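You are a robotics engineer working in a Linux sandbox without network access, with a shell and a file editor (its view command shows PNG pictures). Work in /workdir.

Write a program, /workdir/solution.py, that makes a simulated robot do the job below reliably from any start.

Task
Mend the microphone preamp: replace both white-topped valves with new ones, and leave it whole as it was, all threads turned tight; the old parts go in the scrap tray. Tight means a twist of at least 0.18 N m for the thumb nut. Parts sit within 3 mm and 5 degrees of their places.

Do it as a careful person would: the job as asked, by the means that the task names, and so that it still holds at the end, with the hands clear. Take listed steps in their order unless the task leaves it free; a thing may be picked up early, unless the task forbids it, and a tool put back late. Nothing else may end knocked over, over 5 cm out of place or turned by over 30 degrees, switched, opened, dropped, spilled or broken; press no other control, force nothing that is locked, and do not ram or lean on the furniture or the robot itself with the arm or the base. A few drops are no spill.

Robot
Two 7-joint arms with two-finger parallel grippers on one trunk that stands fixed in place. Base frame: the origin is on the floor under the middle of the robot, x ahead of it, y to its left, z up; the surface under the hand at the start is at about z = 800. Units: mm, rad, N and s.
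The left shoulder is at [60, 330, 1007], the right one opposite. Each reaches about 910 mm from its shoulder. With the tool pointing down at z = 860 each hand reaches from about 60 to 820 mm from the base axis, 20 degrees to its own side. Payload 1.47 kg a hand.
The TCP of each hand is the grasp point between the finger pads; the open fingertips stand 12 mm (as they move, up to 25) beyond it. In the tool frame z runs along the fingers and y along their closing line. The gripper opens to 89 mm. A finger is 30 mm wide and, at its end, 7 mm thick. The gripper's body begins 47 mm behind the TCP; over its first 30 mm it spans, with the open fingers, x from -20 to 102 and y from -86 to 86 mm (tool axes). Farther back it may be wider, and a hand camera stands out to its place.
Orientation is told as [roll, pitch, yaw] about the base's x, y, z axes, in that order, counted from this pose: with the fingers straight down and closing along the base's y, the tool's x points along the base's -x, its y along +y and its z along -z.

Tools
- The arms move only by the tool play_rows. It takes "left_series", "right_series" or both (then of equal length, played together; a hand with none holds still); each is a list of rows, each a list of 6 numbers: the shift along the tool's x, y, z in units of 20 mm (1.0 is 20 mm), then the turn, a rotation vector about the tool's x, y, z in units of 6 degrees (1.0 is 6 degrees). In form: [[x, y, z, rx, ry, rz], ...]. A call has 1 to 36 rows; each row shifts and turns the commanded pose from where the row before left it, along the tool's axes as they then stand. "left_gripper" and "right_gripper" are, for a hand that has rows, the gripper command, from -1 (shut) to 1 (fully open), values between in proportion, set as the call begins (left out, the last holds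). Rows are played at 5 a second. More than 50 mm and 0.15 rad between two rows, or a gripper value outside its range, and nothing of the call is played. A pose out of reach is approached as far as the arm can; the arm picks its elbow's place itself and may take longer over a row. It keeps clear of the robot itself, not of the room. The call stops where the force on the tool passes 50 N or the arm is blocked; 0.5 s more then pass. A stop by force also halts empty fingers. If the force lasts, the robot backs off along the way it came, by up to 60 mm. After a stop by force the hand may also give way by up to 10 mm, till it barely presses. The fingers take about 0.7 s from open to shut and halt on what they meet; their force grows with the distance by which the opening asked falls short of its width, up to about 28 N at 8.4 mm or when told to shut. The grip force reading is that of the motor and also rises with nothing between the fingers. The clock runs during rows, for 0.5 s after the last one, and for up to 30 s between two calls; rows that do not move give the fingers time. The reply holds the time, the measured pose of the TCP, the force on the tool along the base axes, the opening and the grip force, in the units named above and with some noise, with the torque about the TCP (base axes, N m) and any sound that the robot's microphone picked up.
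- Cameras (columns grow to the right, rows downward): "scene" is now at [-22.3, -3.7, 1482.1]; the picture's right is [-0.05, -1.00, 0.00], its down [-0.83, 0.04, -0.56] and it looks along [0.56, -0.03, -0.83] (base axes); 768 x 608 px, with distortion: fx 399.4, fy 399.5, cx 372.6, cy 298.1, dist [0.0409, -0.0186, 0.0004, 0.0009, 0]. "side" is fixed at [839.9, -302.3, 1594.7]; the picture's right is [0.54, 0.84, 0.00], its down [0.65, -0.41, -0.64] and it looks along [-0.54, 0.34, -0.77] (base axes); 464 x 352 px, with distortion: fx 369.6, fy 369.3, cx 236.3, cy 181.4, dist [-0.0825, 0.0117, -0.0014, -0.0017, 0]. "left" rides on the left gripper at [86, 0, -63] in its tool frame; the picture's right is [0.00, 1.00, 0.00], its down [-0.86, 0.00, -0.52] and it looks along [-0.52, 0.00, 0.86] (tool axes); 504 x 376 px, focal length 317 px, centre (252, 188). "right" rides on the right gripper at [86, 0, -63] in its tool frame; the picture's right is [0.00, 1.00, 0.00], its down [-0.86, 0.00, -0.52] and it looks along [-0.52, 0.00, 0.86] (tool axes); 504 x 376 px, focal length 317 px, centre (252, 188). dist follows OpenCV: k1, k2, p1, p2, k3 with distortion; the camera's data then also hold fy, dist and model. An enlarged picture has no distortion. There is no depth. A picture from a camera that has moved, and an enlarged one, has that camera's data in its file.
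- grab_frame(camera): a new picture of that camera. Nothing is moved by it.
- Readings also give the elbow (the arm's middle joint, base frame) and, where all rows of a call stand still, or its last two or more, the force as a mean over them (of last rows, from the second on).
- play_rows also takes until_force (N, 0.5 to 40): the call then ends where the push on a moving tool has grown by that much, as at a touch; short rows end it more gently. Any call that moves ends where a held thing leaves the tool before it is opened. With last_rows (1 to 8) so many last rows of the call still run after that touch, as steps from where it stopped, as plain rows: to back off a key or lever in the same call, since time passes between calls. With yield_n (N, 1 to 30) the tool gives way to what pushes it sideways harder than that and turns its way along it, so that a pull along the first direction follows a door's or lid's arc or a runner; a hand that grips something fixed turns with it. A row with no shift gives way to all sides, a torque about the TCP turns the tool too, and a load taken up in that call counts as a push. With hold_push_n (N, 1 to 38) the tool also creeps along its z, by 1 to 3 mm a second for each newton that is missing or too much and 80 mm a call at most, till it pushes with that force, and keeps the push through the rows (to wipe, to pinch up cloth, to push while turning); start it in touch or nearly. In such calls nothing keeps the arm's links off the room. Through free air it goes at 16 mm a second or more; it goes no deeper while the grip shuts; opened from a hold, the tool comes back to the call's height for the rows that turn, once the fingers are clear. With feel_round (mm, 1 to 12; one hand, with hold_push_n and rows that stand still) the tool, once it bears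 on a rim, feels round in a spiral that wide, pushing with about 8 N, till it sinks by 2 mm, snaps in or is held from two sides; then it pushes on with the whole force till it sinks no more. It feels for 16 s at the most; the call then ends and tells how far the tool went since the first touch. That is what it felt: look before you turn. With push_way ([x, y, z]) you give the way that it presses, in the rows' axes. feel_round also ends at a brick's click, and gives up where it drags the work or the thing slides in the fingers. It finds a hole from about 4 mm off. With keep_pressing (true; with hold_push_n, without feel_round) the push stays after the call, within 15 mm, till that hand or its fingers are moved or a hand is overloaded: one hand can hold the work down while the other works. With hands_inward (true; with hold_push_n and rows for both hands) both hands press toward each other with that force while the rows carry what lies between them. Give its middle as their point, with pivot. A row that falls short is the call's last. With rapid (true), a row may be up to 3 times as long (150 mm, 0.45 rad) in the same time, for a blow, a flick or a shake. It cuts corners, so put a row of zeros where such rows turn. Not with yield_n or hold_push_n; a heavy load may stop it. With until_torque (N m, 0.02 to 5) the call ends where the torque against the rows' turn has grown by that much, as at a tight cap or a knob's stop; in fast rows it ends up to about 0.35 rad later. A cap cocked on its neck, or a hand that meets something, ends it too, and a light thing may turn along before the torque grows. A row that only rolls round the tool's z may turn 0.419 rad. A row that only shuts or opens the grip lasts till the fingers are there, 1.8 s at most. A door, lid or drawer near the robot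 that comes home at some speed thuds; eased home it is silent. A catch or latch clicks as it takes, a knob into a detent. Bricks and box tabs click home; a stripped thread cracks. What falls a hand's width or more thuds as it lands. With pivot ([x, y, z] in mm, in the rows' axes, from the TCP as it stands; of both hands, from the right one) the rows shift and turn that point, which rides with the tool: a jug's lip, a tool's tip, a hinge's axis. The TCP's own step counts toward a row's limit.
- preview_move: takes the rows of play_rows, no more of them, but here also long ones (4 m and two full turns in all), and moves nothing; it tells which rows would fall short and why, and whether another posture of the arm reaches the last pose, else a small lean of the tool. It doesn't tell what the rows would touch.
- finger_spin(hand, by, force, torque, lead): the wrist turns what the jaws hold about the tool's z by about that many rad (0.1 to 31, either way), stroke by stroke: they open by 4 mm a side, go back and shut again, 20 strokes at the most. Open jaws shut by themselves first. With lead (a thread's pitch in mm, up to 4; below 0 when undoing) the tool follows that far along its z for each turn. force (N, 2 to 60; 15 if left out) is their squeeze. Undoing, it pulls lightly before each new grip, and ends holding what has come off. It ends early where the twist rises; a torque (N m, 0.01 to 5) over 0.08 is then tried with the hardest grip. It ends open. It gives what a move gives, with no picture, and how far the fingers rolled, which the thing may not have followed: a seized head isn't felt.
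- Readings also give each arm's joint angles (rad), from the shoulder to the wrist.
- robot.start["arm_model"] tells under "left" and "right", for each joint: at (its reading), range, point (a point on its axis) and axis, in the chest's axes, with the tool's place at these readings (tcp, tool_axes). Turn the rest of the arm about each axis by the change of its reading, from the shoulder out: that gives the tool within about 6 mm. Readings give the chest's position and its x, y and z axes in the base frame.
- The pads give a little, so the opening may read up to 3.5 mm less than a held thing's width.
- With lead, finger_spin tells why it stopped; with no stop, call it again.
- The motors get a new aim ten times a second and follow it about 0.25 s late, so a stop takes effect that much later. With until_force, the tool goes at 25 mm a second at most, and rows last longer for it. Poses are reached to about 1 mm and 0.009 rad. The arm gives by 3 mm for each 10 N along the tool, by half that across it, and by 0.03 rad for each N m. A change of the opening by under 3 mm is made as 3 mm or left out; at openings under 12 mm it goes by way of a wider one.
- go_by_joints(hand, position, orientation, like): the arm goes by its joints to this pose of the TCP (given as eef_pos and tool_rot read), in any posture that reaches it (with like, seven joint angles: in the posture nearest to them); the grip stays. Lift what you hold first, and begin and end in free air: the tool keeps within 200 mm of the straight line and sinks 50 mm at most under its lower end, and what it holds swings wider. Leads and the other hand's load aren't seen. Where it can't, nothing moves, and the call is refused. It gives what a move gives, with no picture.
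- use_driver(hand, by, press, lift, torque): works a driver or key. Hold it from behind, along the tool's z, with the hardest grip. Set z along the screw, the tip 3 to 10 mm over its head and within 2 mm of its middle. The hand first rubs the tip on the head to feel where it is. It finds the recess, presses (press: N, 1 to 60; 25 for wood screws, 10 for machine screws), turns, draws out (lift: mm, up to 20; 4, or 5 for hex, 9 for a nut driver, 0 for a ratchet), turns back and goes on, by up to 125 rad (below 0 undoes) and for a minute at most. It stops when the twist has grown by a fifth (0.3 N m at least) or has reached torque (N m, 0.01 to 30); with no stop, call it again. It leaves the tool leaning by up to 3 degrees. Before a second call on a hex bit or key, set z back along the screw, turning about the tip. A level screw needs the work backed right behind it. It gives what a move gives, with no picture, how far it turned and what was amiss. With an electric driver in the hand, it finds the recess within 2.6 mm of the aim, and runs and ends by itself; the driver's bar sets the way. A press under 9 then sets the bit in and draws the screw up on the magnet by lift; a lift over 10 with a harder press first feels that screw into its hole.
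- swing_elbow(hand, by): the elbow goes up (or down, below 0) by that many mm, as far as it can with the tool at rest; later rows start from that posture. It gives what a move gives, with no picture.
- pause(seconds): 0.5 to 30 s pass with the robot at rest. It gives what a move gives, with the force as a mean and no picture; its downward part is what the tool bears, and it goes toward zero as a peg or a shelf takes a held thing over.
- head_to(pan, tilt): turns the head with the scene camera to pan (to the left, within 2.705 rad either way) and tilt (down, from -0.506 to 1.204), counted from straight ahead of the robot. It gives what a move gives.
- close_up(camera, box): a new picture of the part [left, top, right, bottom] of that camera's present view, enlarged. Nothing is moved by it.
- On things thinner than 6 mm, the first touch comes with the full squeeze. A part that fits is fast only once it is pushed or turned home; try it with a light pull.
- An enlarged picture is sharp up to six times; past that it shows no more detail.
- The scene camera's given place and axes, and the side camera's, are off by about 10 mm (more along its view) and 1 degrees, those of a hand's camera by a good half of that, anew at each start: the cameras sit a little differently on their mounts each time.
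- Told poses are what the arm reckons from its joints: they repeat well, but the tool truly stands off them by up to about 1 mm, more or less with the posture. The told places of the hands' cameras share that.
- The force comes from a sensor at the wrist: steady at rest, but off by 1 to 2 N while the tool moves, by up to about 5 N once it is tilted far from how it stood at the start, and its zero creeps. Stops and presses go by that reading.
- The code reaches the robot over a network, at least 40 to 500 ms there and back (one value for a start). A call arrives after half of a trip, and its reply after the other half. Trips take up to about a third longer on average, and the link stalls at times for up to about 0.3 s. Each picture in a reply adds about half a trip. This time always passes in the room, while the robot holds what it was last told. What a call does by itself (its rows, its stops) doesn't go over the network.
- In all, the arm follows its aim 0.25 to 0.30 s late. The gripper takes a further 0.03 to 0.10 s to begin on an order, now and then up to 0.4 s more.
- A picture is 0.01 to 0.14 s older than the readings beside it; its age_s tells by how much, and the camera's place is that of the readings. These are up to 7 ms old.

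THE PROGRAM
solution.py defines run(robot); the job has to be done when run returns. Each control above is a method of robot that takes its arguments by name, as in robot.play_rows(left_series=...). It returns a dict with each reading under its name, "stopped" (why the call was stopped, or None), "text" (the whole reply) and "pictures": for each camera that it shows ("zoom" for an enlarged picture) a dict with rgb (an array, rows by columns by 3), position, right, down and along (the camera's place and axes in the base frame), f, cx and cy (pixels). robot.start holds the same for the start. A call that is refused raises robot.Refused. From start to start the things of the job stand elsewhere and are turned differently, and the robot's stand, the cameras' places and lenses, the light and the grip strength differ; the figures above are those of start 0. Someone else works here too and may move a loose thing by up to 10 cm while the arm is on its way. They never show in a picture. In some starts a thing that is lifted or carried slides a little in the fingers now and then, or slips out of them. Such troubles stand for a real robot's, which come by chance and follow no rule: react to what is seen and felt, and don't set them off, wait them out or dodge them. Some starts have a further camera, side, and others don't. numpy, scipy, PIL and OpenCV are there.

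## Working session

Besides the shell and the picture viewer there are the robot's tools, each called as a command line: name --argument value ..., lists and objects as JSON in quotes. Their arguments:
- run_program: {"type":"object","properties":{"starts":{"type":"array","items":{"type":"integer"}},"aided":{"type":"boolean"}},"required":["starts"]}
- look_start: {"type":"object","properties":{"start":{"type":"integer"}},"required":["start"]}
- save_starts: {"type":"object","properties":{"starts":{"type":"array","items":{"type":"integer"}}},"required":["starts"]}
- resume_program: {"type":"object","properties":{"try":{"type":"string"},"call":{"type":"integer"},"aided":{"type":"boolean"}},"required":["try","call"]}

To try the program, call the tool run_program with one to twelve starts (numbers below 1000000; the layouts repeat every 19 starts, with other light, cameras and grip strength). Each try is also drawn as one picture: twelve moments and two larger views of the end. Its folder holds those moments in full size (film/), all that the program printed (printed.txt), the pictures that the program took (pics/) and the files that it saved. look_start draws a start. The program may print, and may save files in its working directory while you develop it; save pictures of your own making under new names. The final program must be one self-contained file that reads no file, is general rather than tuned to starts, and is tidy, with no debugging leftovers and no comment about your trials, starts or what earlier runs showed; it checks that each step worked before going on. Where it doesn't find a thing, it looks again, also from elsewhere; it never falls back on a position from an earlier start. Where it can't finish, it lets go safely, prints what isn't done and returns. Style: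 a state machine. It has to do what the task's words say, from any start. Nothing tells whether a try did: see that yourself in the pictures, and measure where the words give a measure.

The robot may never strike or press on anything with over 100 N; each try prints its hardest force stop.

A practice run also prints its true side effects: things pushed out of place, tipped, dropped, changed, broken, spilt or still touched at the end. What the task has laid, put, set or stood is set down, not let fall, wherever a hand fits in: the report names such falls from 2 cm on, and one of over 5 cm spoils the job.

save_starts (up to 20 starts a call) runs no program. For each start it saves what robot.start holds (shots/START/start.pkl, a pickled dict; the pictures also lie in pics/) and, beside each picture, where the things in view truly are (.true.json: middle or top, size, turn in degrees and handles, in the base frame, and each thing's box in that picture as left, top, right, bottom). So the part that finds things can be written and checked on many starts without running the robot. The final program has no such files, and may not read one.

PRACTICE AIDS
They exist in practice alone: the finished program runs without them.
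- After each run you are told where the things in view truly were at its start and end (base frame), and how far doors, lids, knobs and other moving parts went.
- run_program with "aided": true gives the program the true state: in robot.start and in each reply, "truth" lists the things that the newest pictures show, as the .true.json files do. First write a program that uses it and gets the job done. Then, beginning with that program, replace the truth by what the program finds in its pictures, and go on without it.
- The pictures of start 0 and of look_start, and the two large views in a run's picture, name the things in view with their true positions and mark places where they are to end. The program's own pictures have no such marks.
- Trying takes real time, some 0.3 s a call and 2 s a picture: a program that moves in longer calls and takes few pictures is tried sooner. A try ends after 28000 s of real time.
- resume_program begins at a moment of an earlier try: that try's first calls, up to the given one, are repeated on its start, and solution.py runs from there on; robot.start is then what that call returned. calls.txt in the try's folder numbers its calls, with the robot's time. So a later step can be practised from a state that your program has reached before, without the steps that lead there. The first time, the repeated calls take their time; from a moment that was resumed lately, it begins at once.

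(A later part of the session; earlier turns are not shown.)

View /workdir/v/m.png

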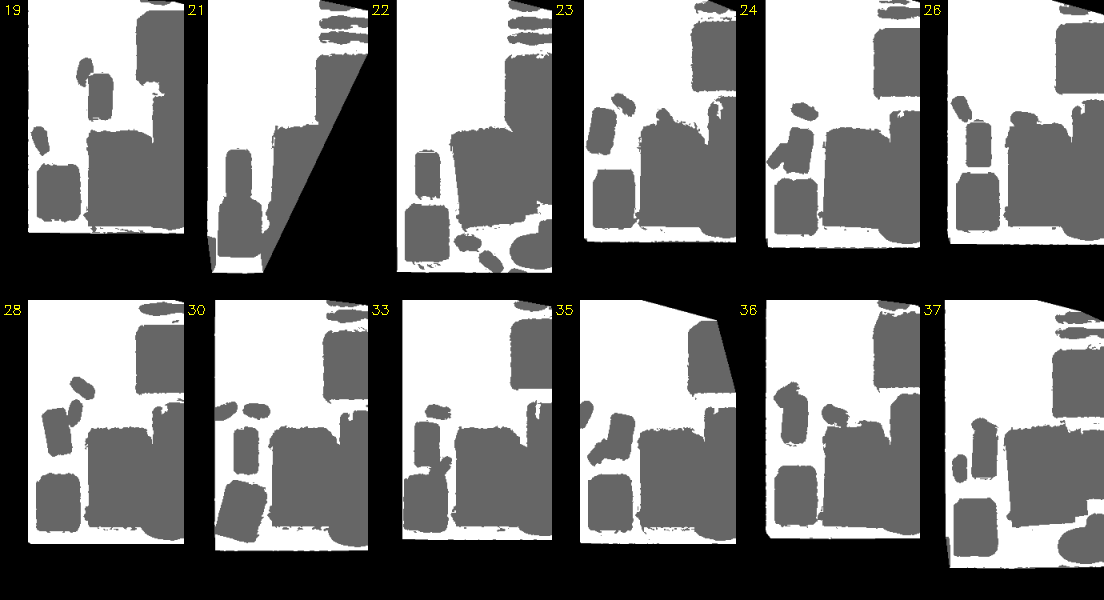

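```bash
cd /workdir && ls && wc -l src/* && cat src/a_base.py
```

```text
dev.py
ex_elbow.py
ex_shelf.py
ex_survey.py
lib0.py
lib1.py
lib2.py
mont.py
old
ortho.py
pics
runs
shots
solution.py
src
start0
summ.py
t.py
t_nut.py
v
  191 src/a_base.py
  266 src/b_see.py
  215 src/c_hand.py
  672 total
"""Replace the white-topped valves of the microphone preamp.

The job is a state machine (class Job). Lengths are in mm, angles in rad, forces in N.
"""
import itertools
from dataclasses import dataclass

import cv2
import numpy as np
from scipy import ndimage
from scipy.optimize import least_squares, minimize
from scipy.spatial.transform import Rotation

DEG = np.pi / 180
UP = np.array([0.0, 0.0, 1.0])

# Sizes of the things; the heights are counted from the floor.
TABLE = 800.0
CHASSIS_TOP = TABLE + 52
GUARD_SIZE = np.array([185.0, 51.0, 75.0])
GUARD_TOP = CHASSIS_TOP + GUARD_SIZE[2]
STUD_TOP = GUARD_TOP + 11
NUT_RADIUS, NUT_HEIGHT, NUT_PITCH = 13.5, 15.0, 1.0
NUT_TOP = GUARD_TOP + NUT_HEIGHT
VALVE_RADIUS, VALVE_LENGTH = 11.0, 60.0
VALVE_FOOT = CHASSIS_TOP + 2
SOCKET_TOP = VALVE_FOOT + 7.2
SOCKETS = (-69.0, -27.0, 27.0, 69.0)
TRAY_SIZE = np.array([125.0, 80.0, 30.0])
TRAY_FLOOR = TABLE + 3
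HOLDER_SIZE = np.array([100.0, 45.0, 16.0])


# ---------------------------------------------------------------- geometry

def unit(vector):
    return np.asarray(vector, float) / np.linalg.norm(vector)


def wrap(angle, period=2 * np.pi):
    return (angle + period / 2) % period - period / 2


def heading(angle):
    return np.array([np.cos(angle), np.sin(angle), 0.0])


def bearing(vector):
    return float(np.arctan2(vector[1], vector[0]))


def at(place, z):
    return np.array([place[0], place[1], z], float)


def turn(rotvec):
    return Rotation.from_rotvec(rotvec).as_matrix()


def rotvec_of(matrix):
    return Rotation.from_matrix(matrix).as_rotvec()


def frame(z, x):
    """Axes with the given z, and their x as near as can be to the given one."""
    z = unit(z)
    x = unit(x - z * np.dot(x, z))
    return np.stack([x, np.cross(z, x), z], axis=1)


def downward(side, lean=0.0, toward=0.0):
    """Tool axes: fingers down, camera on the given side, then the fingers leaned toward a bearing."""
    return turn(-lean * heading(toward + np.pi / 2)) @ frame(-UP, heading(side))


def circle(radius, z=0.0, count=36):
    angles = np.linspace(0, 2 * np.pi, count, endpoint=False)
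    return np.stack([radius * np.cos(angles), radius * np.sin(angles), np.full(count, z)], axis=1)


def corners(size):
    """Corners of a box that stands on the origin."""
    return np.array(list(itertools.product((-0.5, 0.5), (-0.5, 0.5), (0.0, 1.0)))) * size


@dataclass
class Spot:
    """Where a thing is on the bench, and how it is turned about the vertical."""
    x: float
    y: float
    yaw: float = 0.0

    @property
    def xy(self):
        return np.array([self.x, self.y])

    def point(self, along=0.0, across=0.0, z=0.0):
        return self.carry(np.array([along, across, z]))

    def carry(self, points):
        """From the thing's own axes to the base frame."""
        c, s = np.cos(self.yaw), np.sin(self.yaw)
        return points @ np.array([[c, s, 0], [-s, c, 0], [0, 0, 1]]) + [self.x, self.y, 0.0]

    def own(self, points):
        """From the base frame to the thing's own axes."""
        c, s = np.cos(self.yaw), np.sin(self.yaw)
        return (points - [self.x, self.y, 0.0]) @ np.array([[c, -s, 0], [s, c, 0], [0, 0, 1]])

    def gap(self, other):
        return float(np.linalg.norm(self.xy - other.xy))


class Grid:
    """A rectangle of the bench in square cells; the first index runs along x."""

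    def __init__(self, low, high, step):
        self.low, self.step = np.array(low[:2], float), step
        self.x, self.y = np.meshgrid(np.arange(low[0], high[0], step), np.arange(low[1], high[1], step),
                                     indexing="ij")
        self.shape = self.x.shape

    @classmethod
    def around(cls, middle, reach, step):
        return cls(np.asarray(middle[:2]) - reach, np.asarray(middle[:2]) + reach + step / 2, step)

    def points(self, z):
        return np.stack([self.x, self.y, np.full(self.shape, z)], axis=-1)

    def place(self, index):
        return self.low + np.asarray(index) * self.step

    def read(self, cells, points):
        index = np.rint((points[..., :2] - self.low) / self.step).astype(int)
        return cells[index[..., 0].clip(0, self.shape[0] - 1), index[..., 1].clip(0, self.shape[1] - 1)]

    def disc(self, radius):
        """A round kernel of that radius."""
        n = int(np.ceil(radius / self.step))
        i, j = np.mgrid[-n:n + 1, -n:n + 1]
        return (np.hypot(i, j) * self.step <= radius).astype(np.uint8)


class View:
    """A picture with its camera; mount corrects the camera's place and turn, in its own axes."""

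    def __init__(self, picture, mount=np.zeros(6)):
        self.picture = picture
        self.rgb = np.asarray(picture["rgb"], np.float32)
        axes = np.stack([picture["right"], picture["down"], picture["along"]], axis=1)
        self.origin = picture["position"] + axes @ mount[:3]
        self.axes = axes @ turn(mount[3:])
        self.focal = np.array([picture["f"], picture.get("fy", picture["f"])], float)
        self.centre = np.array([picture["cx"], picture["cy"]], float)
        self.dist = picture.get("dist")

    def project(self, points):
        local = (np.asarray(points, float) - self.origin) @ self.axes
        flat = local[..., :2] / np.maximum(local[..., 2:], 1.0)
        if self.dist is not None:
            k1, k2, p1, p2, k3 = self.dist
            x, y = flat[..., 0], flat[..., 1]
            r2 = np.minimum(x * x + y * y, 2.0)
            gain = 1 + k1 * r2 + k2 * r2 ** 2 + k3 * r2 ** 3
            flat = np.stack([x * gain + 2 * p1 * x * y + p2 * (r2 + 2 * x * x),
                             y * gain + p1 * (r2 + 2 * y * y) + 2 * p2 * x * y], axis=-1)
        return flat * self.focal + self.centre - 0.5

    def covers(self, points, border=2):
        pixels = self.project(points)
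        return ((pixels >= border) & (pixels <= np.array(self.rgb.shape[1::-1]) - 1 - border)).all(axis=-1)

    def pixel_size(self, point):
        return np.linalg.norm(point - self.origin) / self.focal[0]

    def sample(self, points, image=None):
        """The picture (or an image of its size) at a two-dimensional array of points."""
        pixels = self.project(points).astype(np.float32)
        return cv2.remap(self.rgb if image is None else image, pixels[..., 0], pixels[..., 1],
                         cv2.INTER_LINEAR, borderMode=cv2.BORDER_REPLICATE)

    def plan(self, grid, z):
        """The picture as a plan of the level at height z."""
        points = grid.points(z)
        ratio = grid.step / self.pixel_size(points[grid.shape[0] // 2, grid.shape[1] // 2])
        return self.sample(points, cv2.GaussianBlur(self.rgb, (0, 0), 0.4 * ratio) if ratio > 1.5 else None)

    def onto(self, points, z):
        """Where the lines of sight through the points meet the level at height z."""
        rays = points - self.origin
        return self.origin + rays * ((z - self.origin[2]) / rays[..., 2:])
```

```bash
cd /workdir && cat src/b_see.py
```

```text
# ---------------------------------------------------------------- seeing

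def ramp(values, low, high):
    return np.clip((values - low) / (high - low), 0, 1).astype(np.float32)


def brightness(rgb):
    return rgb.mean(axis=-1) + 4


def yellowness(rgb):
    """Near 1 on brass and wood; near 0 on grey, red and orange."""
    red, green, blue = np.moveaxis(rgb + 6, -1, 0)
    return ramp((green - blue) / green, 0.15, 0.35) * ramp(green / red, 0.52, 0.62) * ramp(red / green, 0.98, 1.08)


def brassiness(rgb):
    """Yellow, or the white and lemon of brass that glares."""
    red, green, blue = np.moveaxis(rgb, -1, 0)
    return np.maximum(yellowness(rgb), ramp(np.minimum(red, green), 195, 220))


def redness(rgb):
    red, green, blue = np.moveaxis(rgb + 6, -1, 0)
    return ramp(red / np.maximum(green, blue), 1.4, 2.0) * ramp(blue / green, 0.55, 0.7)


def mean_in(image, kernel):
    return cv2.filter2D(image.astype(np.float32), -1, (kernel / kernel.sum()).astype(np.float32),
                        borderType=cv2.BORDER_REPLICATE)


def ring(grid, inner, outer):
    kernel = grid.disc(outer).astype(np.float32)
    n = len(kernel) // 2
    i, j = np.mgrid[-n:n + 1, -n:n + 1]
    return kernel * (np.hypot(i, j) * grid.step >= inner)


def peak(image):
    return np.unravel_index(np.argmax(image), image.shape)


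def outline(view, body, spot, count=120):
    """Points on the edge of a convex body as the view shows it, and the ways out from them.

    The points are in the body's axes, the ways out are level and in the base frame."""
    flat = view.onto(spot.carry(body), body[:, 2].max())
    hull = cv2.convexHull(flat[:, :2].astype(np.float32), returnPoints=False).ravel()
    following = np.roll(hull, -1)
    sides = flat[following] - flat[hull]
    lengths = np.linalg.norm(sides, axis=1)
    ends = np.cumsum(lengths)
    run = (np.arange(count) + 0.5) * ends[-1] / count
    side = np.searchsorted(ends, run)
    share = (1 - (ends[side] - run) / lengths[side])[:, None]
    points = body[hull[side]] * (1 - share) + body[following[side]] * share
    return points, np.cross(sides[side], UP) / lengths[side, None]


def fit_outline(view, image, body, spot, widths=(4.0, 1.5), is_round=False):
    """Shift a convex body, and turn it or (a round one) swell it, till its outline lies where the image falls off.

    Gives the spot and the mean fall across the outline."""
    size = np.linalg.norm(body[:, :2], axis=1).max()
    pixel = view.pixel_size(spot.point(z=body[:, 2].max()))
    swell, fall = 0.0, 0.0
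    for width in widths:
        width = max(width, 1.2 * pixel)
        smooth = cv2.GaussianBlur(image, (0, 0), width / pixel)
        points, outward = outline(view, body, spot)

        def moved(change, start=spot):
            return Spot(start.x + change[0], start.y + change[1], start.yaw + (not is_round) * change[2] / size)

        def rise(change):
            edge = moved(change).carry(points) + outward * is_round * np.clip(change[2], -0.2 * size, 0.2 * size)
            both = view.project(np.stack([edge + outward * width, edge - outward * width]))
            outer, inner = ndimage.map_coordinates(smooth, [both[..., 1], both[..., 0]], order=1, mode="nearest")
            return float((outer - inner).mean())

        simplex = np.vstack([np.zeros(3), np.eye(3) * width]) + [0, 0, swell]
        best = minimize(rise, simplex[0], method="Nelder-Mead",
                        options=dict(initial_simplex=simplex, xatol=0.02, fatol=1e-4))
        spot, fall, swell = moved(best.x), -best.fun / 0.68, best.x[2] * is_round
    return spot, fall


def spot_nut(view, grid, foot, allowed=True):
    """The most nut-like patch on the grid: brass, as wide as the nut, with nothing yellow round it."""
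    z = foot + NUT_HEIGHT
    rgb = view.plan(grid, z)
    brass = brassiness(rgb) * view.covers(grid.points(z))
    score = mean_in(brass, ring(grid, 5, 12)) - 2 * mean_in(yellowness(rgb), ring(grid, 19, 24))
    light = brightness(rgb)
    if foot > TABLE:
        score *= ramp(mean_in(light, ring(grid, 5, 12)) / mean_in(light, ring(grid, 17, 23)), 1.0, 1.5)
    else:
        score -= mean_in(brass, ring(grid, 19, 24))
    index = peak(score * allowed)
    return Spot(*grid.place(index)) if (score * allowed)[index] > 0.4 else None


def find_nut(view, near, reach, foot):
    """The nut's axis, if the nut stands at that height within reach of a place."""
    spot = spot_nut(view, Grid.around(near, reach, 1.0), foot)
    if spot is None:
        return None
    body = np.vstack([circle(NUT_RADIUS - 0.3, foot + NUT_HEIGHT), circle(NUT_RADIUS - 0.3, foot + 5)])
    spot, fall = fit_outline(view, brassiness(view.rgb), body, spot, (2.0, 0.6), is_round=True)
    return spot if fall > 0.4 else None


def edge_strength(view, log_rgb, spot, size, z):
    """How clearly the long edges of a level rectangle show."""
    along = np.linspace(-0.48, 0.48, 48) * size[0]
    strength = 0.0
    for side in (-0.5, 0.5):
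        lines = [np.stack([along, np.full(48, side * size[1] + off), np.full(48, z)], axis=1) for off in (-1.2, 1.2)]
        first, second = view.sample(spot.carry(np.array(lines)), log_rgb)
        strength += np.tanh(np.linalg.norm((first - second).reshape(6, 8, 3).mean(axis=1), axis=1) / 0.4).mean()
    return strength


def find_guard_turn(view, stud, span=np.pi / 2):
    """How the guard on the preamp is turned, within a span round the stud's yaw."""
    blur = max(0.7, 0.6 / view.pixel_size(stud.point(z=GUARD_TOP)))
    log_rgb = cv2.GaussianBlur(np.log(view.rgb + 8), (0, 0), blur)
    yaws = stud.yaw + np.arange(-span, span, 0.2 * DEG)
    strength = ndimage.gaussian_filter1d([edge_strength(view, log_rgb, Spot(stud.x, stud.y, yaw), GUARD_SIZE,
                                                        GUARD_TOP) for yaw in yaws], 2)
    return float(yaws[np.argmax(strength)])


def shadow_of(view, grid, points, z):
    """The cells at height z that a convex body hides from the view."""
    points = points[points[:, 2] < view.origin[2] - 10]
    mask = np.zeros(grid.shape, np.uint8)
    if len(points) > 2:
        cells = np.clip((view.onto(points, z)[:, 1::-1] - grid.low[::-1]) / grid.step, -2e4, 2e4)
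        cv2.fillConvexPoly(mask, cv2.convexHull(np.rint(cells).astype(np.int32)), 1)
    return mask > 0


def bare_bench(view, grid, open_cells):
    """Those of the open cells in which the view shows the bench's even grey."""
    log_rgb = cv2.GaussianBlur(np.log(view.plan(grid, TABLE) + 6), (0, 0), 1.6 / grid.step)
    light = log_rgb.mean(axis=-1)
    tint = log_rgb - light[..., None]
    slope = np.linalg.norm(np.gradient(log_rgb, grid.step, axis=(0, 1)), axis=(0, 3)) / np.sqrt(3)
    even = open_cells & (slope < 0.018) & (np.linalg.norm(tint, axis=-1) < 0.25)
    if even.sum() < 50:
        return even
    typical = even & (light >= np.median(light[even]))
    change = light - np.median(light[typical])
    return (even & (np.linalg.norm(tint - np.median(tint[typical], axis=0), axis=-1) < 0.09)
            & (change > -0.7) & (change < 0.3))


def largest_patch(mask):
    labels, count = ndimage.label(mask)
    return labels == 1 + np.argmax(np.bincount(labels.ravel())[1:]) if count else mask


def find_box(views, grid, colour, size, allowed):
    """A box of a given size and colour that stands on the bench, or None."""
    z = TABLE + size[2]
    patches = [largest_patch(cv2.morphologyEx(((colour(view.plan(grid, z)) > 0.5) & view.covers(grid.points(z))
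                                               & allowed).astype(np.uint8), cv2.MORPH_CLOSE, grid.disc(3)))
               for view in views]
    best = (0.45, None)
    for view, patch in zip(views, patches):
        if patch.sum() * grid.step ** 2 < 0.4 * size[0] * size[1]:
            continue
        (x, y), (long, wide), angle = cv2.minAreaRect(grid.place(np.argwhere(patch)).astype(np.float32))
        if not (abs(max(long, wide) / size[0] - 1) < 0.25 and abs(min(long, wide) / size[1] - 1) < 0.45):
            continue
        spot = Spot(x, y, (angle + 90 * (wide > long)) * DEG)
        spot, fall = fit_outline(view, colour(view.rgb), corners(size) + UP * TABLE, spot, (4.0, 1.0))
        best = max(best, (fall - 0.0005 * np.linalg.norm(spot.xy - view.origin[:2]), spot), key=lambda pair: pair[0])
    return best[1]


def spot_valves(view, grid, bare, allowed):
    """Places where something as large as a lying valve breaks the bare bench, as (score, spot)."""
    light = np.log(brightness(view.plan(grid, TABLE + VALVE_RADIUS)))
    weight = cv2.GaussianBlur(bare.astype(np.float32), (0, 0), 12 / grid.step)
    bench = cv2.GaussianBlur(light * bare, (0, 0), 12 / grid.step) / (weight + 1e-6)
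    other = ramp(cv2.dilate(abs(light - bench), np.ones((2, 2))), 0.1, 0.45) * (allowed & ~bare & (weight > 0.02))
    kernel = Grid.around((0, 0), 44, grid.step)
    scores = []
    yaws = np.arange(0, np.pi, 10 * DEG)
    for yaw in yaws:
        along, across = np.moveaxis(abs(Spot(0, 0, yaw).own(kernel.points(0))[..., :2]), -1, 0)
        outside = np.maximum(along - 28, across - VALVE_RADIUS)
        rim = (outside > 3) & (outside < 11)
        scores.append((mean_in(other, (along < 24) & (across < 8)) - 1.3 * mean_in(other, rim))
                      * ramp(mean_in(bare, rim), 0.1, 0.3))
    score, found = np.max(scores, axis=0), []
    while score.max() > 0.4:
        index = peak(score)
        spot = Spot(*grid.place(index), yaws[np.argmax([each[index] for each in scores])])
        found.append((float(score[index]), spot))
        along, across = np.moveaxis(abs(spot.own(grid.points(0))[..., :2]), -1, 0)
        score[(along < 45) & (across < 20)] = 0
    return found


def valve_marks():
    """What a valve shows, as pairs of points of which the second is the lighter one.

    A point is (from the pins' ends, sideways, toward the viewer). Gives the pairs and the part each belongs to."""
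    parts = []
    rims = [[(height + step, 9.6 * np.sin(arc), 9.6 * np.cos(arc)), (height, 9.6 * np.sin(arc), 9.6 * np.cos(arc))]
            for height in (15.0, 39.3) for arc in np.linspace(-1.1, 1.1, 9) for step in (-1.6, 1.6)]
    parts.append(rims)
    heights = np.linspace(42.5, 57.5, 12)
    radii = np.interp(heights, [42, 48, 52, 55, 56, 60], [11, 11, 9.2, 5.5, 2.6, 0])
    slopes = np.arctan(-np.gradient(radii, heights))
    parts.append([[(height + gap * np.sin(slope), side * (radius + gap * np.cos(slope)), 0) for gap in (-1.2, 1.2)]
                  for height, radius, slope in zip(heights, radii, slopes) for side in (-1, 1)])
    for radius in (6.0, VALVE_RADIUS):
        parts.append([[(height, side * (radius + gap), 0) for gap in (-1.2, 1.2)]
                      for height in np.linspace(18, 36, 8) for side in (-1, 1)])
    return np.concatenate(parts), np.concatenate([[index] * len(part) for index, part in enumerate(parts)])


VALVE_PAIRS, VALVE_PARTS = valve_marks()
VALVE_WEIGHTS = (np.array([0.35, 0.35, 0.15, 0.15]) / np.bincount(VALVE_PARTS))[VALVE_PARTS]


def valve_match(view, log_light, middles, ways):
    """How well valves with these middles, and these ways from pins to top, match the picture (at most 1)."""
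    sideways = np.cross(ways, view.origin - middles)
    sideways /= np.linalg.norm(sideways, axis=-1, keepdims=True)
    axes = np.stack([ways, sideways, np.cross(sideways, ways)], axis=1)
    points = middles[:, None] + (VALVE_PAIRS.reshape(-1, 3) - [VALVE_LENGTH / 2, 0, 0]) @ axes
    pixels = view.project(points)
    light = ndimage.map_coordinates(log_light, [pixels[..., 1], pixels[..., 0]], order=1, mode="nearest")
    return np.tanh((light[:, 1::2] - light[:, ::2]) / 0.3) @ VALVE_WEIGHTS


def valve_light(view, point, blur):
    return cv2.GaussianBlur(np.log(brightness(view.rgb) + 6), (0, 0), max(0.5, blur / view.pixel_size(point)))


def find_valve(view, near, reach=6.0, sweep=12 * DEG, z=TABLE + VALVE_RADIUS):
    """A lying valve close to a spot, either way round. Gives its spot (yaw: from pins to top) and its match."""
    def match(log_light, poses):
        poses = np.atleast_2d(poses)
        yaws = near.yaw + poses[:, 2] / 25
        return valve_match(view, log_light, near.carry(np.c_[poses[:, :2], np.full(len(poses), z)]),
                           np.stack([np.cos(yaws), np.sin(yaws), 0 * yaws], axis=1))

    rough, sharp = (valve_light(view, near.point(z=z), blur) for blur in (0.7, 0.4))
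    results = []
    for flip in (0, np.pi):
        poses = np.array(list(itertools.product(np.arange(-reach - 3, reach + 3.1, 1.0), np.arange(-reach, reach + 0.1, 1.5),
                                                25 * (flip + np.arange(-sweep, sweep + 0.01, 4 * DEG)))))
        start = poses[np.argmax(np.concatenate([match(rough, some) for some in np.array_split(poses, 20)]))]
        results.append(minimize(lambda pose: -match(sharp, pose)[0], start, method="Nelder-Mead", options=dict(
            initial_simplex=start + np.vstack([np.zeros(3), np.eye(3) * 0.7]), xatol=0.05, fatol=1e-4)))
    best = min(results, key=lambda result: result.fun)
    return Spot(*near.point(*best.x[:2])[:2], wrap(near.yaw + best.x[2] / 25)), -best.fun
```

```bash
cd /workdir && cat src/c_hand.py && cat ex_survey.py && cat dev.py && cat t.py
```

```text
# ---------------------------------------------------------------- the hands

CAMERA = np.array([86.0, 0.0, -63.0])
SIGHT = np.array([-0.5175, 0.0, 0.8557])
LEVEL_LEAN = 31.2 * DEG
FULL_OPENING = 88.9
STILL = [0.0] * 6


class Trouble(Exception):
    """A step did not work out; the job may try it again."""


class Link:
    """The robot, and its newest reply."""

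    def __init__(self, robot):
        self.robot = robot
        self.reply = robot.start

    def call(self, control, **arguments):
        try:
            self.reply = getattr(self.robot, control)(**arguments)
        except self.robot.Refused as refusal:
            raise Trouble(f"{control} was refused: {refusal}") from None
        return self.reply

    def picture(self, camera, box=None):
        if box is None:
            return self.robot.grab_frame(camera=camera)["pictures"][camera]
        return self.robot.close_up(camera=camera, box=box)["pictures"]["zoom"]


def fingertip(opening):
    """How far the fingertips stand beyond the TCP."""
    return float(np.interp(opening, [0, 22, 33, 44, 58, 71, 89], [25, 25.8, 25.6, 24.3, 22.1, 19.1, 13]))


def finger_points(opening, side):
    """Points on one finger and its links, in the tool's axes; the lowest lie closest together."""
    tip, inner = fingertip(opening), opening / 2
    points = []
    for height in (0, 5, 10, 15, 22, 30, 40, 52):
        thickness = np.interp(height, [0, 9, 14, 35, 52], [7, 7, 13, 13, 19])
        points += [(x, side * y, tip - height) for x in np.linspace(-15, 15, 11 if height < 16 else 5)
                   for y in (inner, inner + thickness)]
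    knuckle = np.array([62 + 0.36 * (opening - 22), -45])
    for y, z in [*np.linspace([inner + 19, tip - 52], knuckle, 5)[1:], knuckle - [0, 20]]:
        points += [(x, side * y, z) for x in (-15, 0, 15)]
    return np.array(points)


def hand_points(opening):
    """Points on the whole hand: fingers, body, camera and wrist."""
    body = [(x * half, y, z) for half, z in ((21, -47), (30, -75), (37, -105), (40, -140))
            for x in (-1, 0, 1) for y in np.linspace(-53, 53, 7)]
    camera = list(itertools.product((50, 72, 88, 104), (-16, 0, 16), (-50, -70, -90)))
    wrist = [circle(50, z, 12) for z in range(-170, -310, -25)]
    return np.vstack([finger_points(opening, -1), finger_points(opening, 1), body, camera, *wrist])


def sight_pose(target, distance, axes):
    """The place of the TCP from which the hand's camera looks at the target."""
    return target - axes @ (SIGHT * distance + CAMERA)


class Hand:
    """One arm. It keeps count of its commanded pose, from which all rows go on."""

    def __init__(self, link, name):
        self.link, self.name = link, name
        start = link.robot.start
        model = start["arm_model"][name]
        self.shoulder = np.array(start["chest position"]) + model["point"][0]
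        self.roll_sign = -np.sign(np.dot(model["axis"][6], model["tool_axes"][2]))
        self.mount = np.zeros(6)
        self.place, self.axes = self.measured()

    def read(self, reading):
        return np.array(self.link.reply[f"{self.name}_{reading}"], float)

    @property
    def opening(self):
        return float(self.read("gripper_width"))

    def measured(self):
        return self.read("eef_pos"), Rotation.from_euler("xyz", self.read("tool_rot")).as_matrix() @ downward(np.pi)

    def sync(self):
        self.place, self.axes = self.measured()

    def outward(self, place):
        return bearing(place[:2] - self.shoulder[:2])

    def stance(self, place, axes):
        """How far the wrist is from the shoulder, and how far its last joint is from the middle of its range."""
        to_shoulder = self.shoulder - (place - 247 * axes[:, 2])
        along = to_shoulder @ axes[:, 2]
        across = to_shoulder - along * axes[:, 2]
        stretch = np.hypot(along, np.linalg.norm(across) - 76)
        to_elbow = to_shoulder * 0.55 + UP * np.sqrt(max(325 ** 2 - stretch ** 2 / 4, 0)) * 0.5
        return stretch, float(np.arctan2(-to_elbow @ axes[:, 1], -to_elbow @ axes[:, 0]))

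    def reaches(self, place, axes):
        stretch, roll = self.stance(place, axes)
        return 230 < stretch < 636 and abs(roll) < 155 * DEG

    def angles(self, place, axes, roll=None):
        """The camera's side and the lean, counted so that the last joint stays within its range."""
        swing = np.cross(-UP, axes[:, 2])
        swing *= np.arccos(np.clip(-axes[2, 2], -1, 1)) / max(np.linalg.norm(swing), 1e-9)
        roll = self.stance(place, axes)[1] if roll is None else roll
        expected = self.outward(place - 247 * axes[:, 2]) + roll
        return np.array([expected + wrap(bearing(turn(-swing) @ axes[:, 0]) - expected), swing[0], swing[1]])

    def path(self, poses, step=45.0, sweep=0.14):
        """Legs of evenly spaced poses, from the commanded pose through the given ones."""
        place = self.place
        angles = self.angles(place, self.axes, self.roll_sign * self.read("joint angles")[6])
        legs = []
        for goal, axes in poses:
            change = self.angles(goal, axes) - angles
            if abs(wrap(change[0])) < 10 * DEG and np.linalg.norm(goal - place) < 100:
                change[0] = wrap(change[0])
            turning = abs(change[0]) + np.linalg.norm(change[1:])
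            count = int(max(1, np.ceil(np.linalg.norm(goal - place) / step), np.ceil(turning / sweep)))
            leg = []
            for share in np.arange(1, count + 1) / count:
                side, *swing = angles + change * share
                leg.append((place + (goal - place) * share, turn([*swing, 0.0]) @ downward(side)))
            legs.append(leg)
            place, angles = goal, angles + change
        return legs

    def rows(self, poses):
        place, axes, rows = self.place, self.axes, []
        for goal, goal_axes in poses:
            rows.append([*map(float, axes.T @ (goal - place) / 20),
                         *map(float, rotvec_of(axes.T @ goal_axes) / (6 * DEG))])
            place, axes = goal, goal_axes
        return rows

    def play(self, rows, opening=None, **options):
        if opening is not None:
            options[f"{self.name}_gripper"] = float(np.clip(2 * opening / FULL_OPENING - 1, -1, 1))
        return self.link.call("play_rows", **{f"{self.name}_series": rows}, **options)

    def can_follow(self, poses):
        """Whether the robot expects to get through these poses."""
        for scale in (1, 2, 3):
            rows = self.rows([pose for leg in self.path(poses, 150.0 * scale, 0.4 * scale) for pose in leg])
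            if len(rows) <= 36:
                break
        try:
            reply = self.link.robot.preview_move(**{f"{self.name}_series": rows})
        except self.link.robot.Refused:
            return False
        return "every row is in reach" in reply["text"]

    def follow(self, poses, opening=None, step=45.0):
        """Go through free air by way of the poses."""
        rows = self.rows([pose for leg in self.path(poses, step) for pose in leg + leg[-1:]])
        for first in range(0, len(rows), 36):
            stopped = self.play(rows[first:first + 36], opening)["stopped"]
            if stopped:
                self.sync()
                raise Trouble(f"the {self.name} hand was stopped: {stopped}")
        self.place, self.axes = poses[-1]
        place, axes = self.measured()
        if np.linalg.norm(place - self.place) > 6 or np.linalg.norm(rotvec_of(axes.T @ self.axes)) > 3 * DEG:
            self.sync()
            raise Trouble(f"the {self.name} hand fell short of its aim")

    def go(self, place, axes=None, opening=None, step=45.0):
        self.follow([(place, self.axes if axes is None else axes)], opening, step)

    def settle(self, place, axes=None, opening=None, step=45.0):
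        """Go, and take up what the arm misses by."""
        axes = self.axes if axes is None else axes
        self.go(place, axes, opening, step)
        if np.linalg.norm(self.measured()[0] - place) > 0.3:
            self.sync()
            self.go(place, axes)

    def view(self, target=None, reach=None):
        """A picture by the hand's camera; with a target, enlarged to the part within reach of it."""
        if target is None:
            return View(self.link.picture(self.name), self.mount)
        place, axes = self.measured()
        whole = dict(self.link.robot.start["pictures"][self.name], position=place + axes @ CAMERA,
                     right=axes[:, 1], down=axes @ np.cross(SIGHT, [0, 1, 0]), along=axes @ SIGHT)
        view = View(whole, self.mount)
        size = np.array(view.rgb.shape[1::-1], float)
        half = size / 2 * np.clip(2 * reach / view.pixel_size(target) / size[1], 1 / 6, 1)
        middle = np.clip(view.project(target), half, size - half)
        box = [int(round(side)) for side in (*(middle - half), *(middle + half))]
        return View(self.link.picture(self.name, box), self.mount)


def fit_mount(sightings, guess):
    """The camera's error on its mount, and the nut's place, from sightings of the nut's top.

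    A sighting is (picture, line of sight in the camera's axes, expected error in mm)."""
    def misses(values):
        out = [values[:3] / 6, values[3:6] / (0.7 * DEG), [(values[8] - NUT_TOP) / 0.7]]
        for picture, ray, error in sightings:
            view = View(picture, values[:6])
            out.append((view.onto(view.origin + view.axes @ ray, values[8]) - values[6:])[:2] / error)
        return np.concatenate(out)

    best = least_squares(misses, np.r_[np.zeros(6), guess.xy, NUT_TOP], loss="soft_l1", f_scale=2,
                         x_scale=[1, 1, 1, 0.01, 0.01, 0.01, 1, 1, 1])
    return best.x[:6], Spot(*best.x[6:8]), best.fun[7:]

import pickle
np.set_printoptions(precision=2, suppress=True, linewidth=170)
def run(robot):
    link = Link(robot); L, R = Hand(link, 'left'), Hand(link, 'right')
    out = dict(views=[], truth={}, cal={})
    def note():
        for t in link.reply.get('truth', []) :
            if 'centre' in t: out['truth'][(t['name'], tuple(t['centre']))] = t
    orig = link.picture
    def picture(camera, box=None):
        rep = robot.grab_frame(camera=camera) if box is None else robot.close_up(camera=camera, box=box)
        for t in rep.get('truth', []):
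            if 'centre' in t: out['truth'][(t['name'], tuple(t['centre']))] = t
        return rep['pictures'][camera if box is None else 'zoom']
    link.picture = picture
    note()
    nut = spot_nut(View(robot.start['pictures']['scene']), Grid((200, -450), (850, 450), 1.5), GUARD_TOP)
    def park(h):
        p = np.array([240., max(nut.y - 260, -330), 1100]) if h is R else np.array([290., 400, 1100])
        h.go(p, downward(h.outward(p)), FULL_OPENING)
        if h is R:
            link.call('go_by_joints', hand='right', position=list(R.read('eef_pos')), orientation=list(R.read('tool_rot')), like=[R.outward(p) - 0.9, -0.9, 0.5, 2.3, 0.4, 1.7, -0.6]); R.sync()
        0 and print('park', h.name, h.read('joint angles'), h.read('elbow'), link.reply['time'])
    def calibrate(h, nut):
        b = h.outward(nut.xy); S = []
        plan = [(0, LEVEL_LEAN, 250, 0), (-100, 0, 270, 110), (-100, 0, 158, 0), (0, 0, 158, 0), (100, 0, 158, 0), (100, 0, 270, -110), (0, LEVEL_LEAN, 190, 0)]
        for k, (tw, lean, dist, side) in enumerate(plan):
            axes = downward(b + tw * DEG, lean, b); top = nut.point(z=NUT_TOP)
            p = sight_pose(top, dist, axes) + axes[:, 1] * side
            while not h.reaches(p, axes) and dist > 160:
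                dist -= 20; p = sight_pose(top, dist, axes) + axes[:, 1] * side
            h.go(p, axes)
            reach = 70 if k == 0 else 105 if k == len(plan) - 1 else 35
            v = h.view(top, reach)
            sp = find_nut(v, nut.xy, min(reach, 60), GUARD_TOP)
            sp or print(h.name, k, link.reply['time'], 'err', h.measured()[0] - p, 'stance', np.array(h.stance(p, axes)), 'q7', h.roll_sign * h.read('joint angles')[6], 'el', h.read('elbow'), sp and sp.xy)
            out['views'].append((f'{h.name}{k}', v.picture))
            if sp is None: continue
            S.append((v.picture, v.axes.T @ unit(sp.point(z=NUT_TOP) - v.origin), 0.6 if lean else 0.4 if side else 0.15))
            h.mount, nut, res = fit_mount(S, sp)
        print('mount', h.mount[:3], h.mount[3:] / DEG, 'nut', nut.xy, 'res', abs(res).max().round(1))
        out['cal'][h.name] = (h.mount, nut.xy)
        return nut
    try:
        park(R)
        nut = calibrate(L, nut)
        for k, (dx, lean) in enumerate([(-120, LEVEL_LEAN), (30, LEVEL_LEAN), (170, LEVEL_LEAN), (290, LEVEL_LEAN)]):
            axes = downward(-15 * DEG, lean, -15 * DEG)
            eye = np.array([nut.x + dx, nut.y + 35, 1150.])
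            while not L.reaches(eye - axes @ CAMERA, axes) and eye[0] > 500: eye += [-10, 5, 0]
            L.go(eye - axes @ CAMERA, axes)
            0 and print('survey', eye, link.reply['time'], L.read('joint angles'))
            out['views'].append((f's{k}', L.view().picture))
        vs = [np.array(t['centre'], float) for t in out['truth'].values() if 'topped valve' in t['name'] and t.get('tilt', 0) > 45]
        for k, c in enumerate(vs):
            h = L
            b = h.outward(c); axes = downward(b, LEVEL_LEAN, b); p = sight_pose(c, 230, axes)
            if h.stance(p, axes)[0] < 240: p = sight_pose(c, 290, axes)
            if h.stance(p, axes)[0] > 636: continue
            h.go(at(p, max(p[2], 1010)), axes)
            out['views'].append((f'v{k}', h.view(c, 50).picture))
            axes = downward(b + 1.0 - 2 * k); p = at(c, 985)
            if not h.reaches(p, axes): axes = downward(b + 1.0 - 2 * k, 0.3, b); p = c - axes[:, 2] * 185
            if h.reaches(p, axes):
                h.go(p, axes); out['views'].append((f'w{k}', h.view(c, 50).picture))
        L.go(at(L.place - [80, 0, 0], 1060))
        park(L)
        calibrate(R, nut); print(R.read('elbow'))
    finally:
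        0 and print([ (t['name'], t['centre']) for t in out['truth'].values() if 'nut' in t['name']], link.reply['time'])
        pickle.dump(out, open('survey.pkl', 'wb'))
import pickle,glob,os
for f in sorted(glob.glob('/workdir/src/[a-e]_*.py')): exec(open(f).read())
np.set_printoptions(precision=2,suppress=True,linewidth=170)
def sheet(ims,cols,name='v/m.png',scale=1.0,labels=None):
    out=[]
    for k,i in enumerate(ims):
        i=np.asarray(i)
        if i.ndim==2: i=np.dstack([i*255.0]*3)
        i=np.clip(i,0,255).astype(np.uint8)
        if scale!=1: i=cv2.resize(i,None,fx=scale,fy=scale,interpolation=cv2.INTER_AREA)
        i=np.ascontiguousarray(i)
        if labels: cv2.putText(i,str(labels[k]),(3,14),0,0.45,(255,255,0),1)
        out.append(i)
    H=max(i.shape[0] for i in out);W=max(i.shape[1] for i in out)
    rows=-(-len(out)//cols); S=np.zeros((rows*H,cols*W,3),np.uint8)
    for k,i in enumerate(out): S[k//cols*H:k//cols*H+i.shape[0],k%cols*W:k%cols*W+i.shape[1]]=i
    cv2.imwrite('/workdir/'+name,S[:,:,::-1])
def surveys():
    for f in sorted(glob.glob('/workdir/runs/*/survey.pkl')):
        if '/010_' in f: continue
        yield f.split('/')[-2],pickle.load(open(f,'rb'))
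from dev import *
import time
ims=[];lab=[];E=[]
for n,d in surveys():
    m,xy=d['cal']['left']; nut=Spot(*xy); T=list(d['truth'].values()); t0=time.time()
    tr=lambda nm:[t for t in T if t['name']==nm and 'size' in t and t['size']][0]
    V={k:View(p,m) for k,p in d['views']}; S=[V[k] for k in V if k[0]=='s']
    nut.yaw=find_guard_turn(V['left6'],nut); y2=find_guard_turn(V['s1'],Spot(*xy)); y3=find_guard_turn(V['left0'],Spot(*xy))
    g=Grid((nut.x-300,nut.y-200),(nut.x+450,nut.y+260),2.0)
    bodies=[nut.carry(corners([232,132,52])+[0,-29,TABLE]),nut.carry(corners([187,53,90])+[0,0,CHASSIS_TOP]),nut.carry(corners([210,55,62])+[0,-65,CHASSIS_TOP])]
    opens=[];bares=[]
    for v in S:
        A=np.stack([-(v.picture['down']*0.8557+v.picture['along']*0.5175),v.picture['right'],-0.5175*v.picture['down']+0.8557*v.picture['along']],1); p=v.picture['position']-A@CAMERA
        o=v.covers(g.points(TABLE))
        for b in bodies: o&=~shadow_of(v,g,b,TABLE)
        for sd in(-1,1): o&=~cv2.dilate(shadow_of(v,g,finger_points(89,sd)[:-9]@A.T+p,TABLE).astype('u1'),g.disc(14)).astype(bool)
        opens.append(o); bares.append(bare_bench(v,g,o))
    bare=largest_patch(np.any(bares,0))
    top=np.zeros(g.shape,'u1'); cv2.fillConvexPoly(top,cv2.convexHull(np.argwhere(bare)[:,::-1].astype('i4')),1); top=top>0
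    tray=find_box(S,g,redness,TRAY_SIZE,top); holder=find_box(S,g,yellowness,HOLDER_SIZE,top)
    def err(sp,t): return None if sp is None else np.r_[sp.xy-t['centre'][:2],wrap(sp.yaw-t['yaw']*DEG,np.pi)/DEG].round(1)
    C=[]
    for v,o,b in zip(S,opens,bares):
        o=o&(cv2.dilate(top.astype('u1'),g.disc(12))>0)
        for sp,sz in((tray,TRAY_SIZE),(holder,HOLDER_SIZE)):
            if sp: o&=~shadow_of(v,g,sp.carry(corners(sz+[3,3,0])+UP*TABLE),811)
        C+=[(s,sp,v) for s,sp in spot_valves(v,g,b,o)]
    C.sort(key=lambda c:-c[0]); K=[]
    for c in C:
        if all(c[1].gap(k[1])>20 for k in K): K.append(c)
    vs=[t for t in T if 'topped valve' in t['name'] and t.get('tilt',0)>45]
    print(n[-2:],'yaw',[round(wrap(y-tr('valve guard')['yaw']*DEG,np.pi)/DEG,1) for y in(nut.yaw,y2,y3)],'tray',err(tray,tr('scrap tray')),'holder',err(holder,tr('valve holder')),round(time.time()-t0,1))
    for s,sp,v in K:
        t=min(vs,key=lambda t:np.linalg.norm(sp.xy-t['centre'][:2])); f,q=find_valve(v,sp)
        line=f'   {s:.2f} {err(sp,t)} wide {q:.2f} {(f.xy-t["centre"][:2]).round(1)} {f.yaw/DEG:.0f}/{t["yaw"]:.0f}'
        for k in V:
            if k[0] in 'vw' and np.linalg.norm(V[k].project(sp.point(z=811))-[252,188])<90:
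                f,q=find_valve(V[k],sp); line+=f' | {k} {q:.2f} {(f.xy-t["centre"][:2]).round(1)} {f.yaw/DEG:.0f}'
        print(line)
    ims.append((bare*0.6+top*0.4)[::-1,::-1]); lab.append(n[-2:])
sheet(ims,6,labels=lab,scale=0.8)
```

View /workdir/start0/pics/000_scene.png

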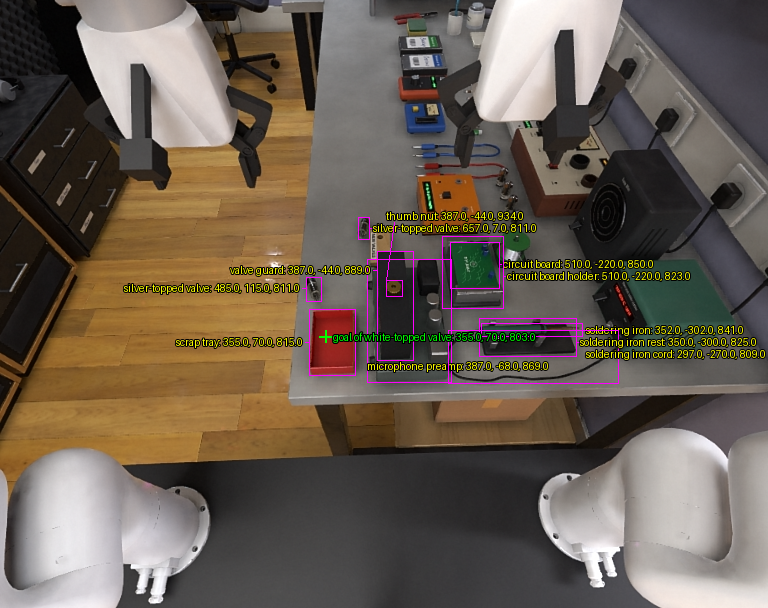

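```bash
cd /workdir && ls runs | head -60; ls shots | head -50 | tr '\n' ' '; python -c "
import json
d=json.load(open('shots/19/' + [f for f in __import__('os').listdir('shots/19') if 'true' in f][0])) if any('true' in f for f in __import__('os').listdir('shots/19')) else None
print(d and str(d)[:2500])
"; ls shots/19 shots/19/*
```

```text
002_start0
003_start0
004_start0
005_start0
006_start0
007_start0
008_start0
010_start1
010_start6
011_start19
011_start21
011_start22
011_start23
011_start24
011_start26
012_start24
013_start24
014_start28
014_start30
014_start33
014_start35
014_start36
014_start37
0 1 10 11 12 13 14 15 16 17 18 19 2 20 21 22 23 24 25 26 27 28 29 3 30 31 32 33 34 35 36 37 38 4 5 6 7 8 9 None
shots/19/start.pkl

shots/19:
pics
start.pkl

shots/19/pics:
000_left.json
000_left.png
000_left.true.json
000_right.json
000_right.png
000_right.true.json
000_scene.json
000_scene.png
000_scene.true.json
000_side.json
000_side.png
000_side.true.json
```

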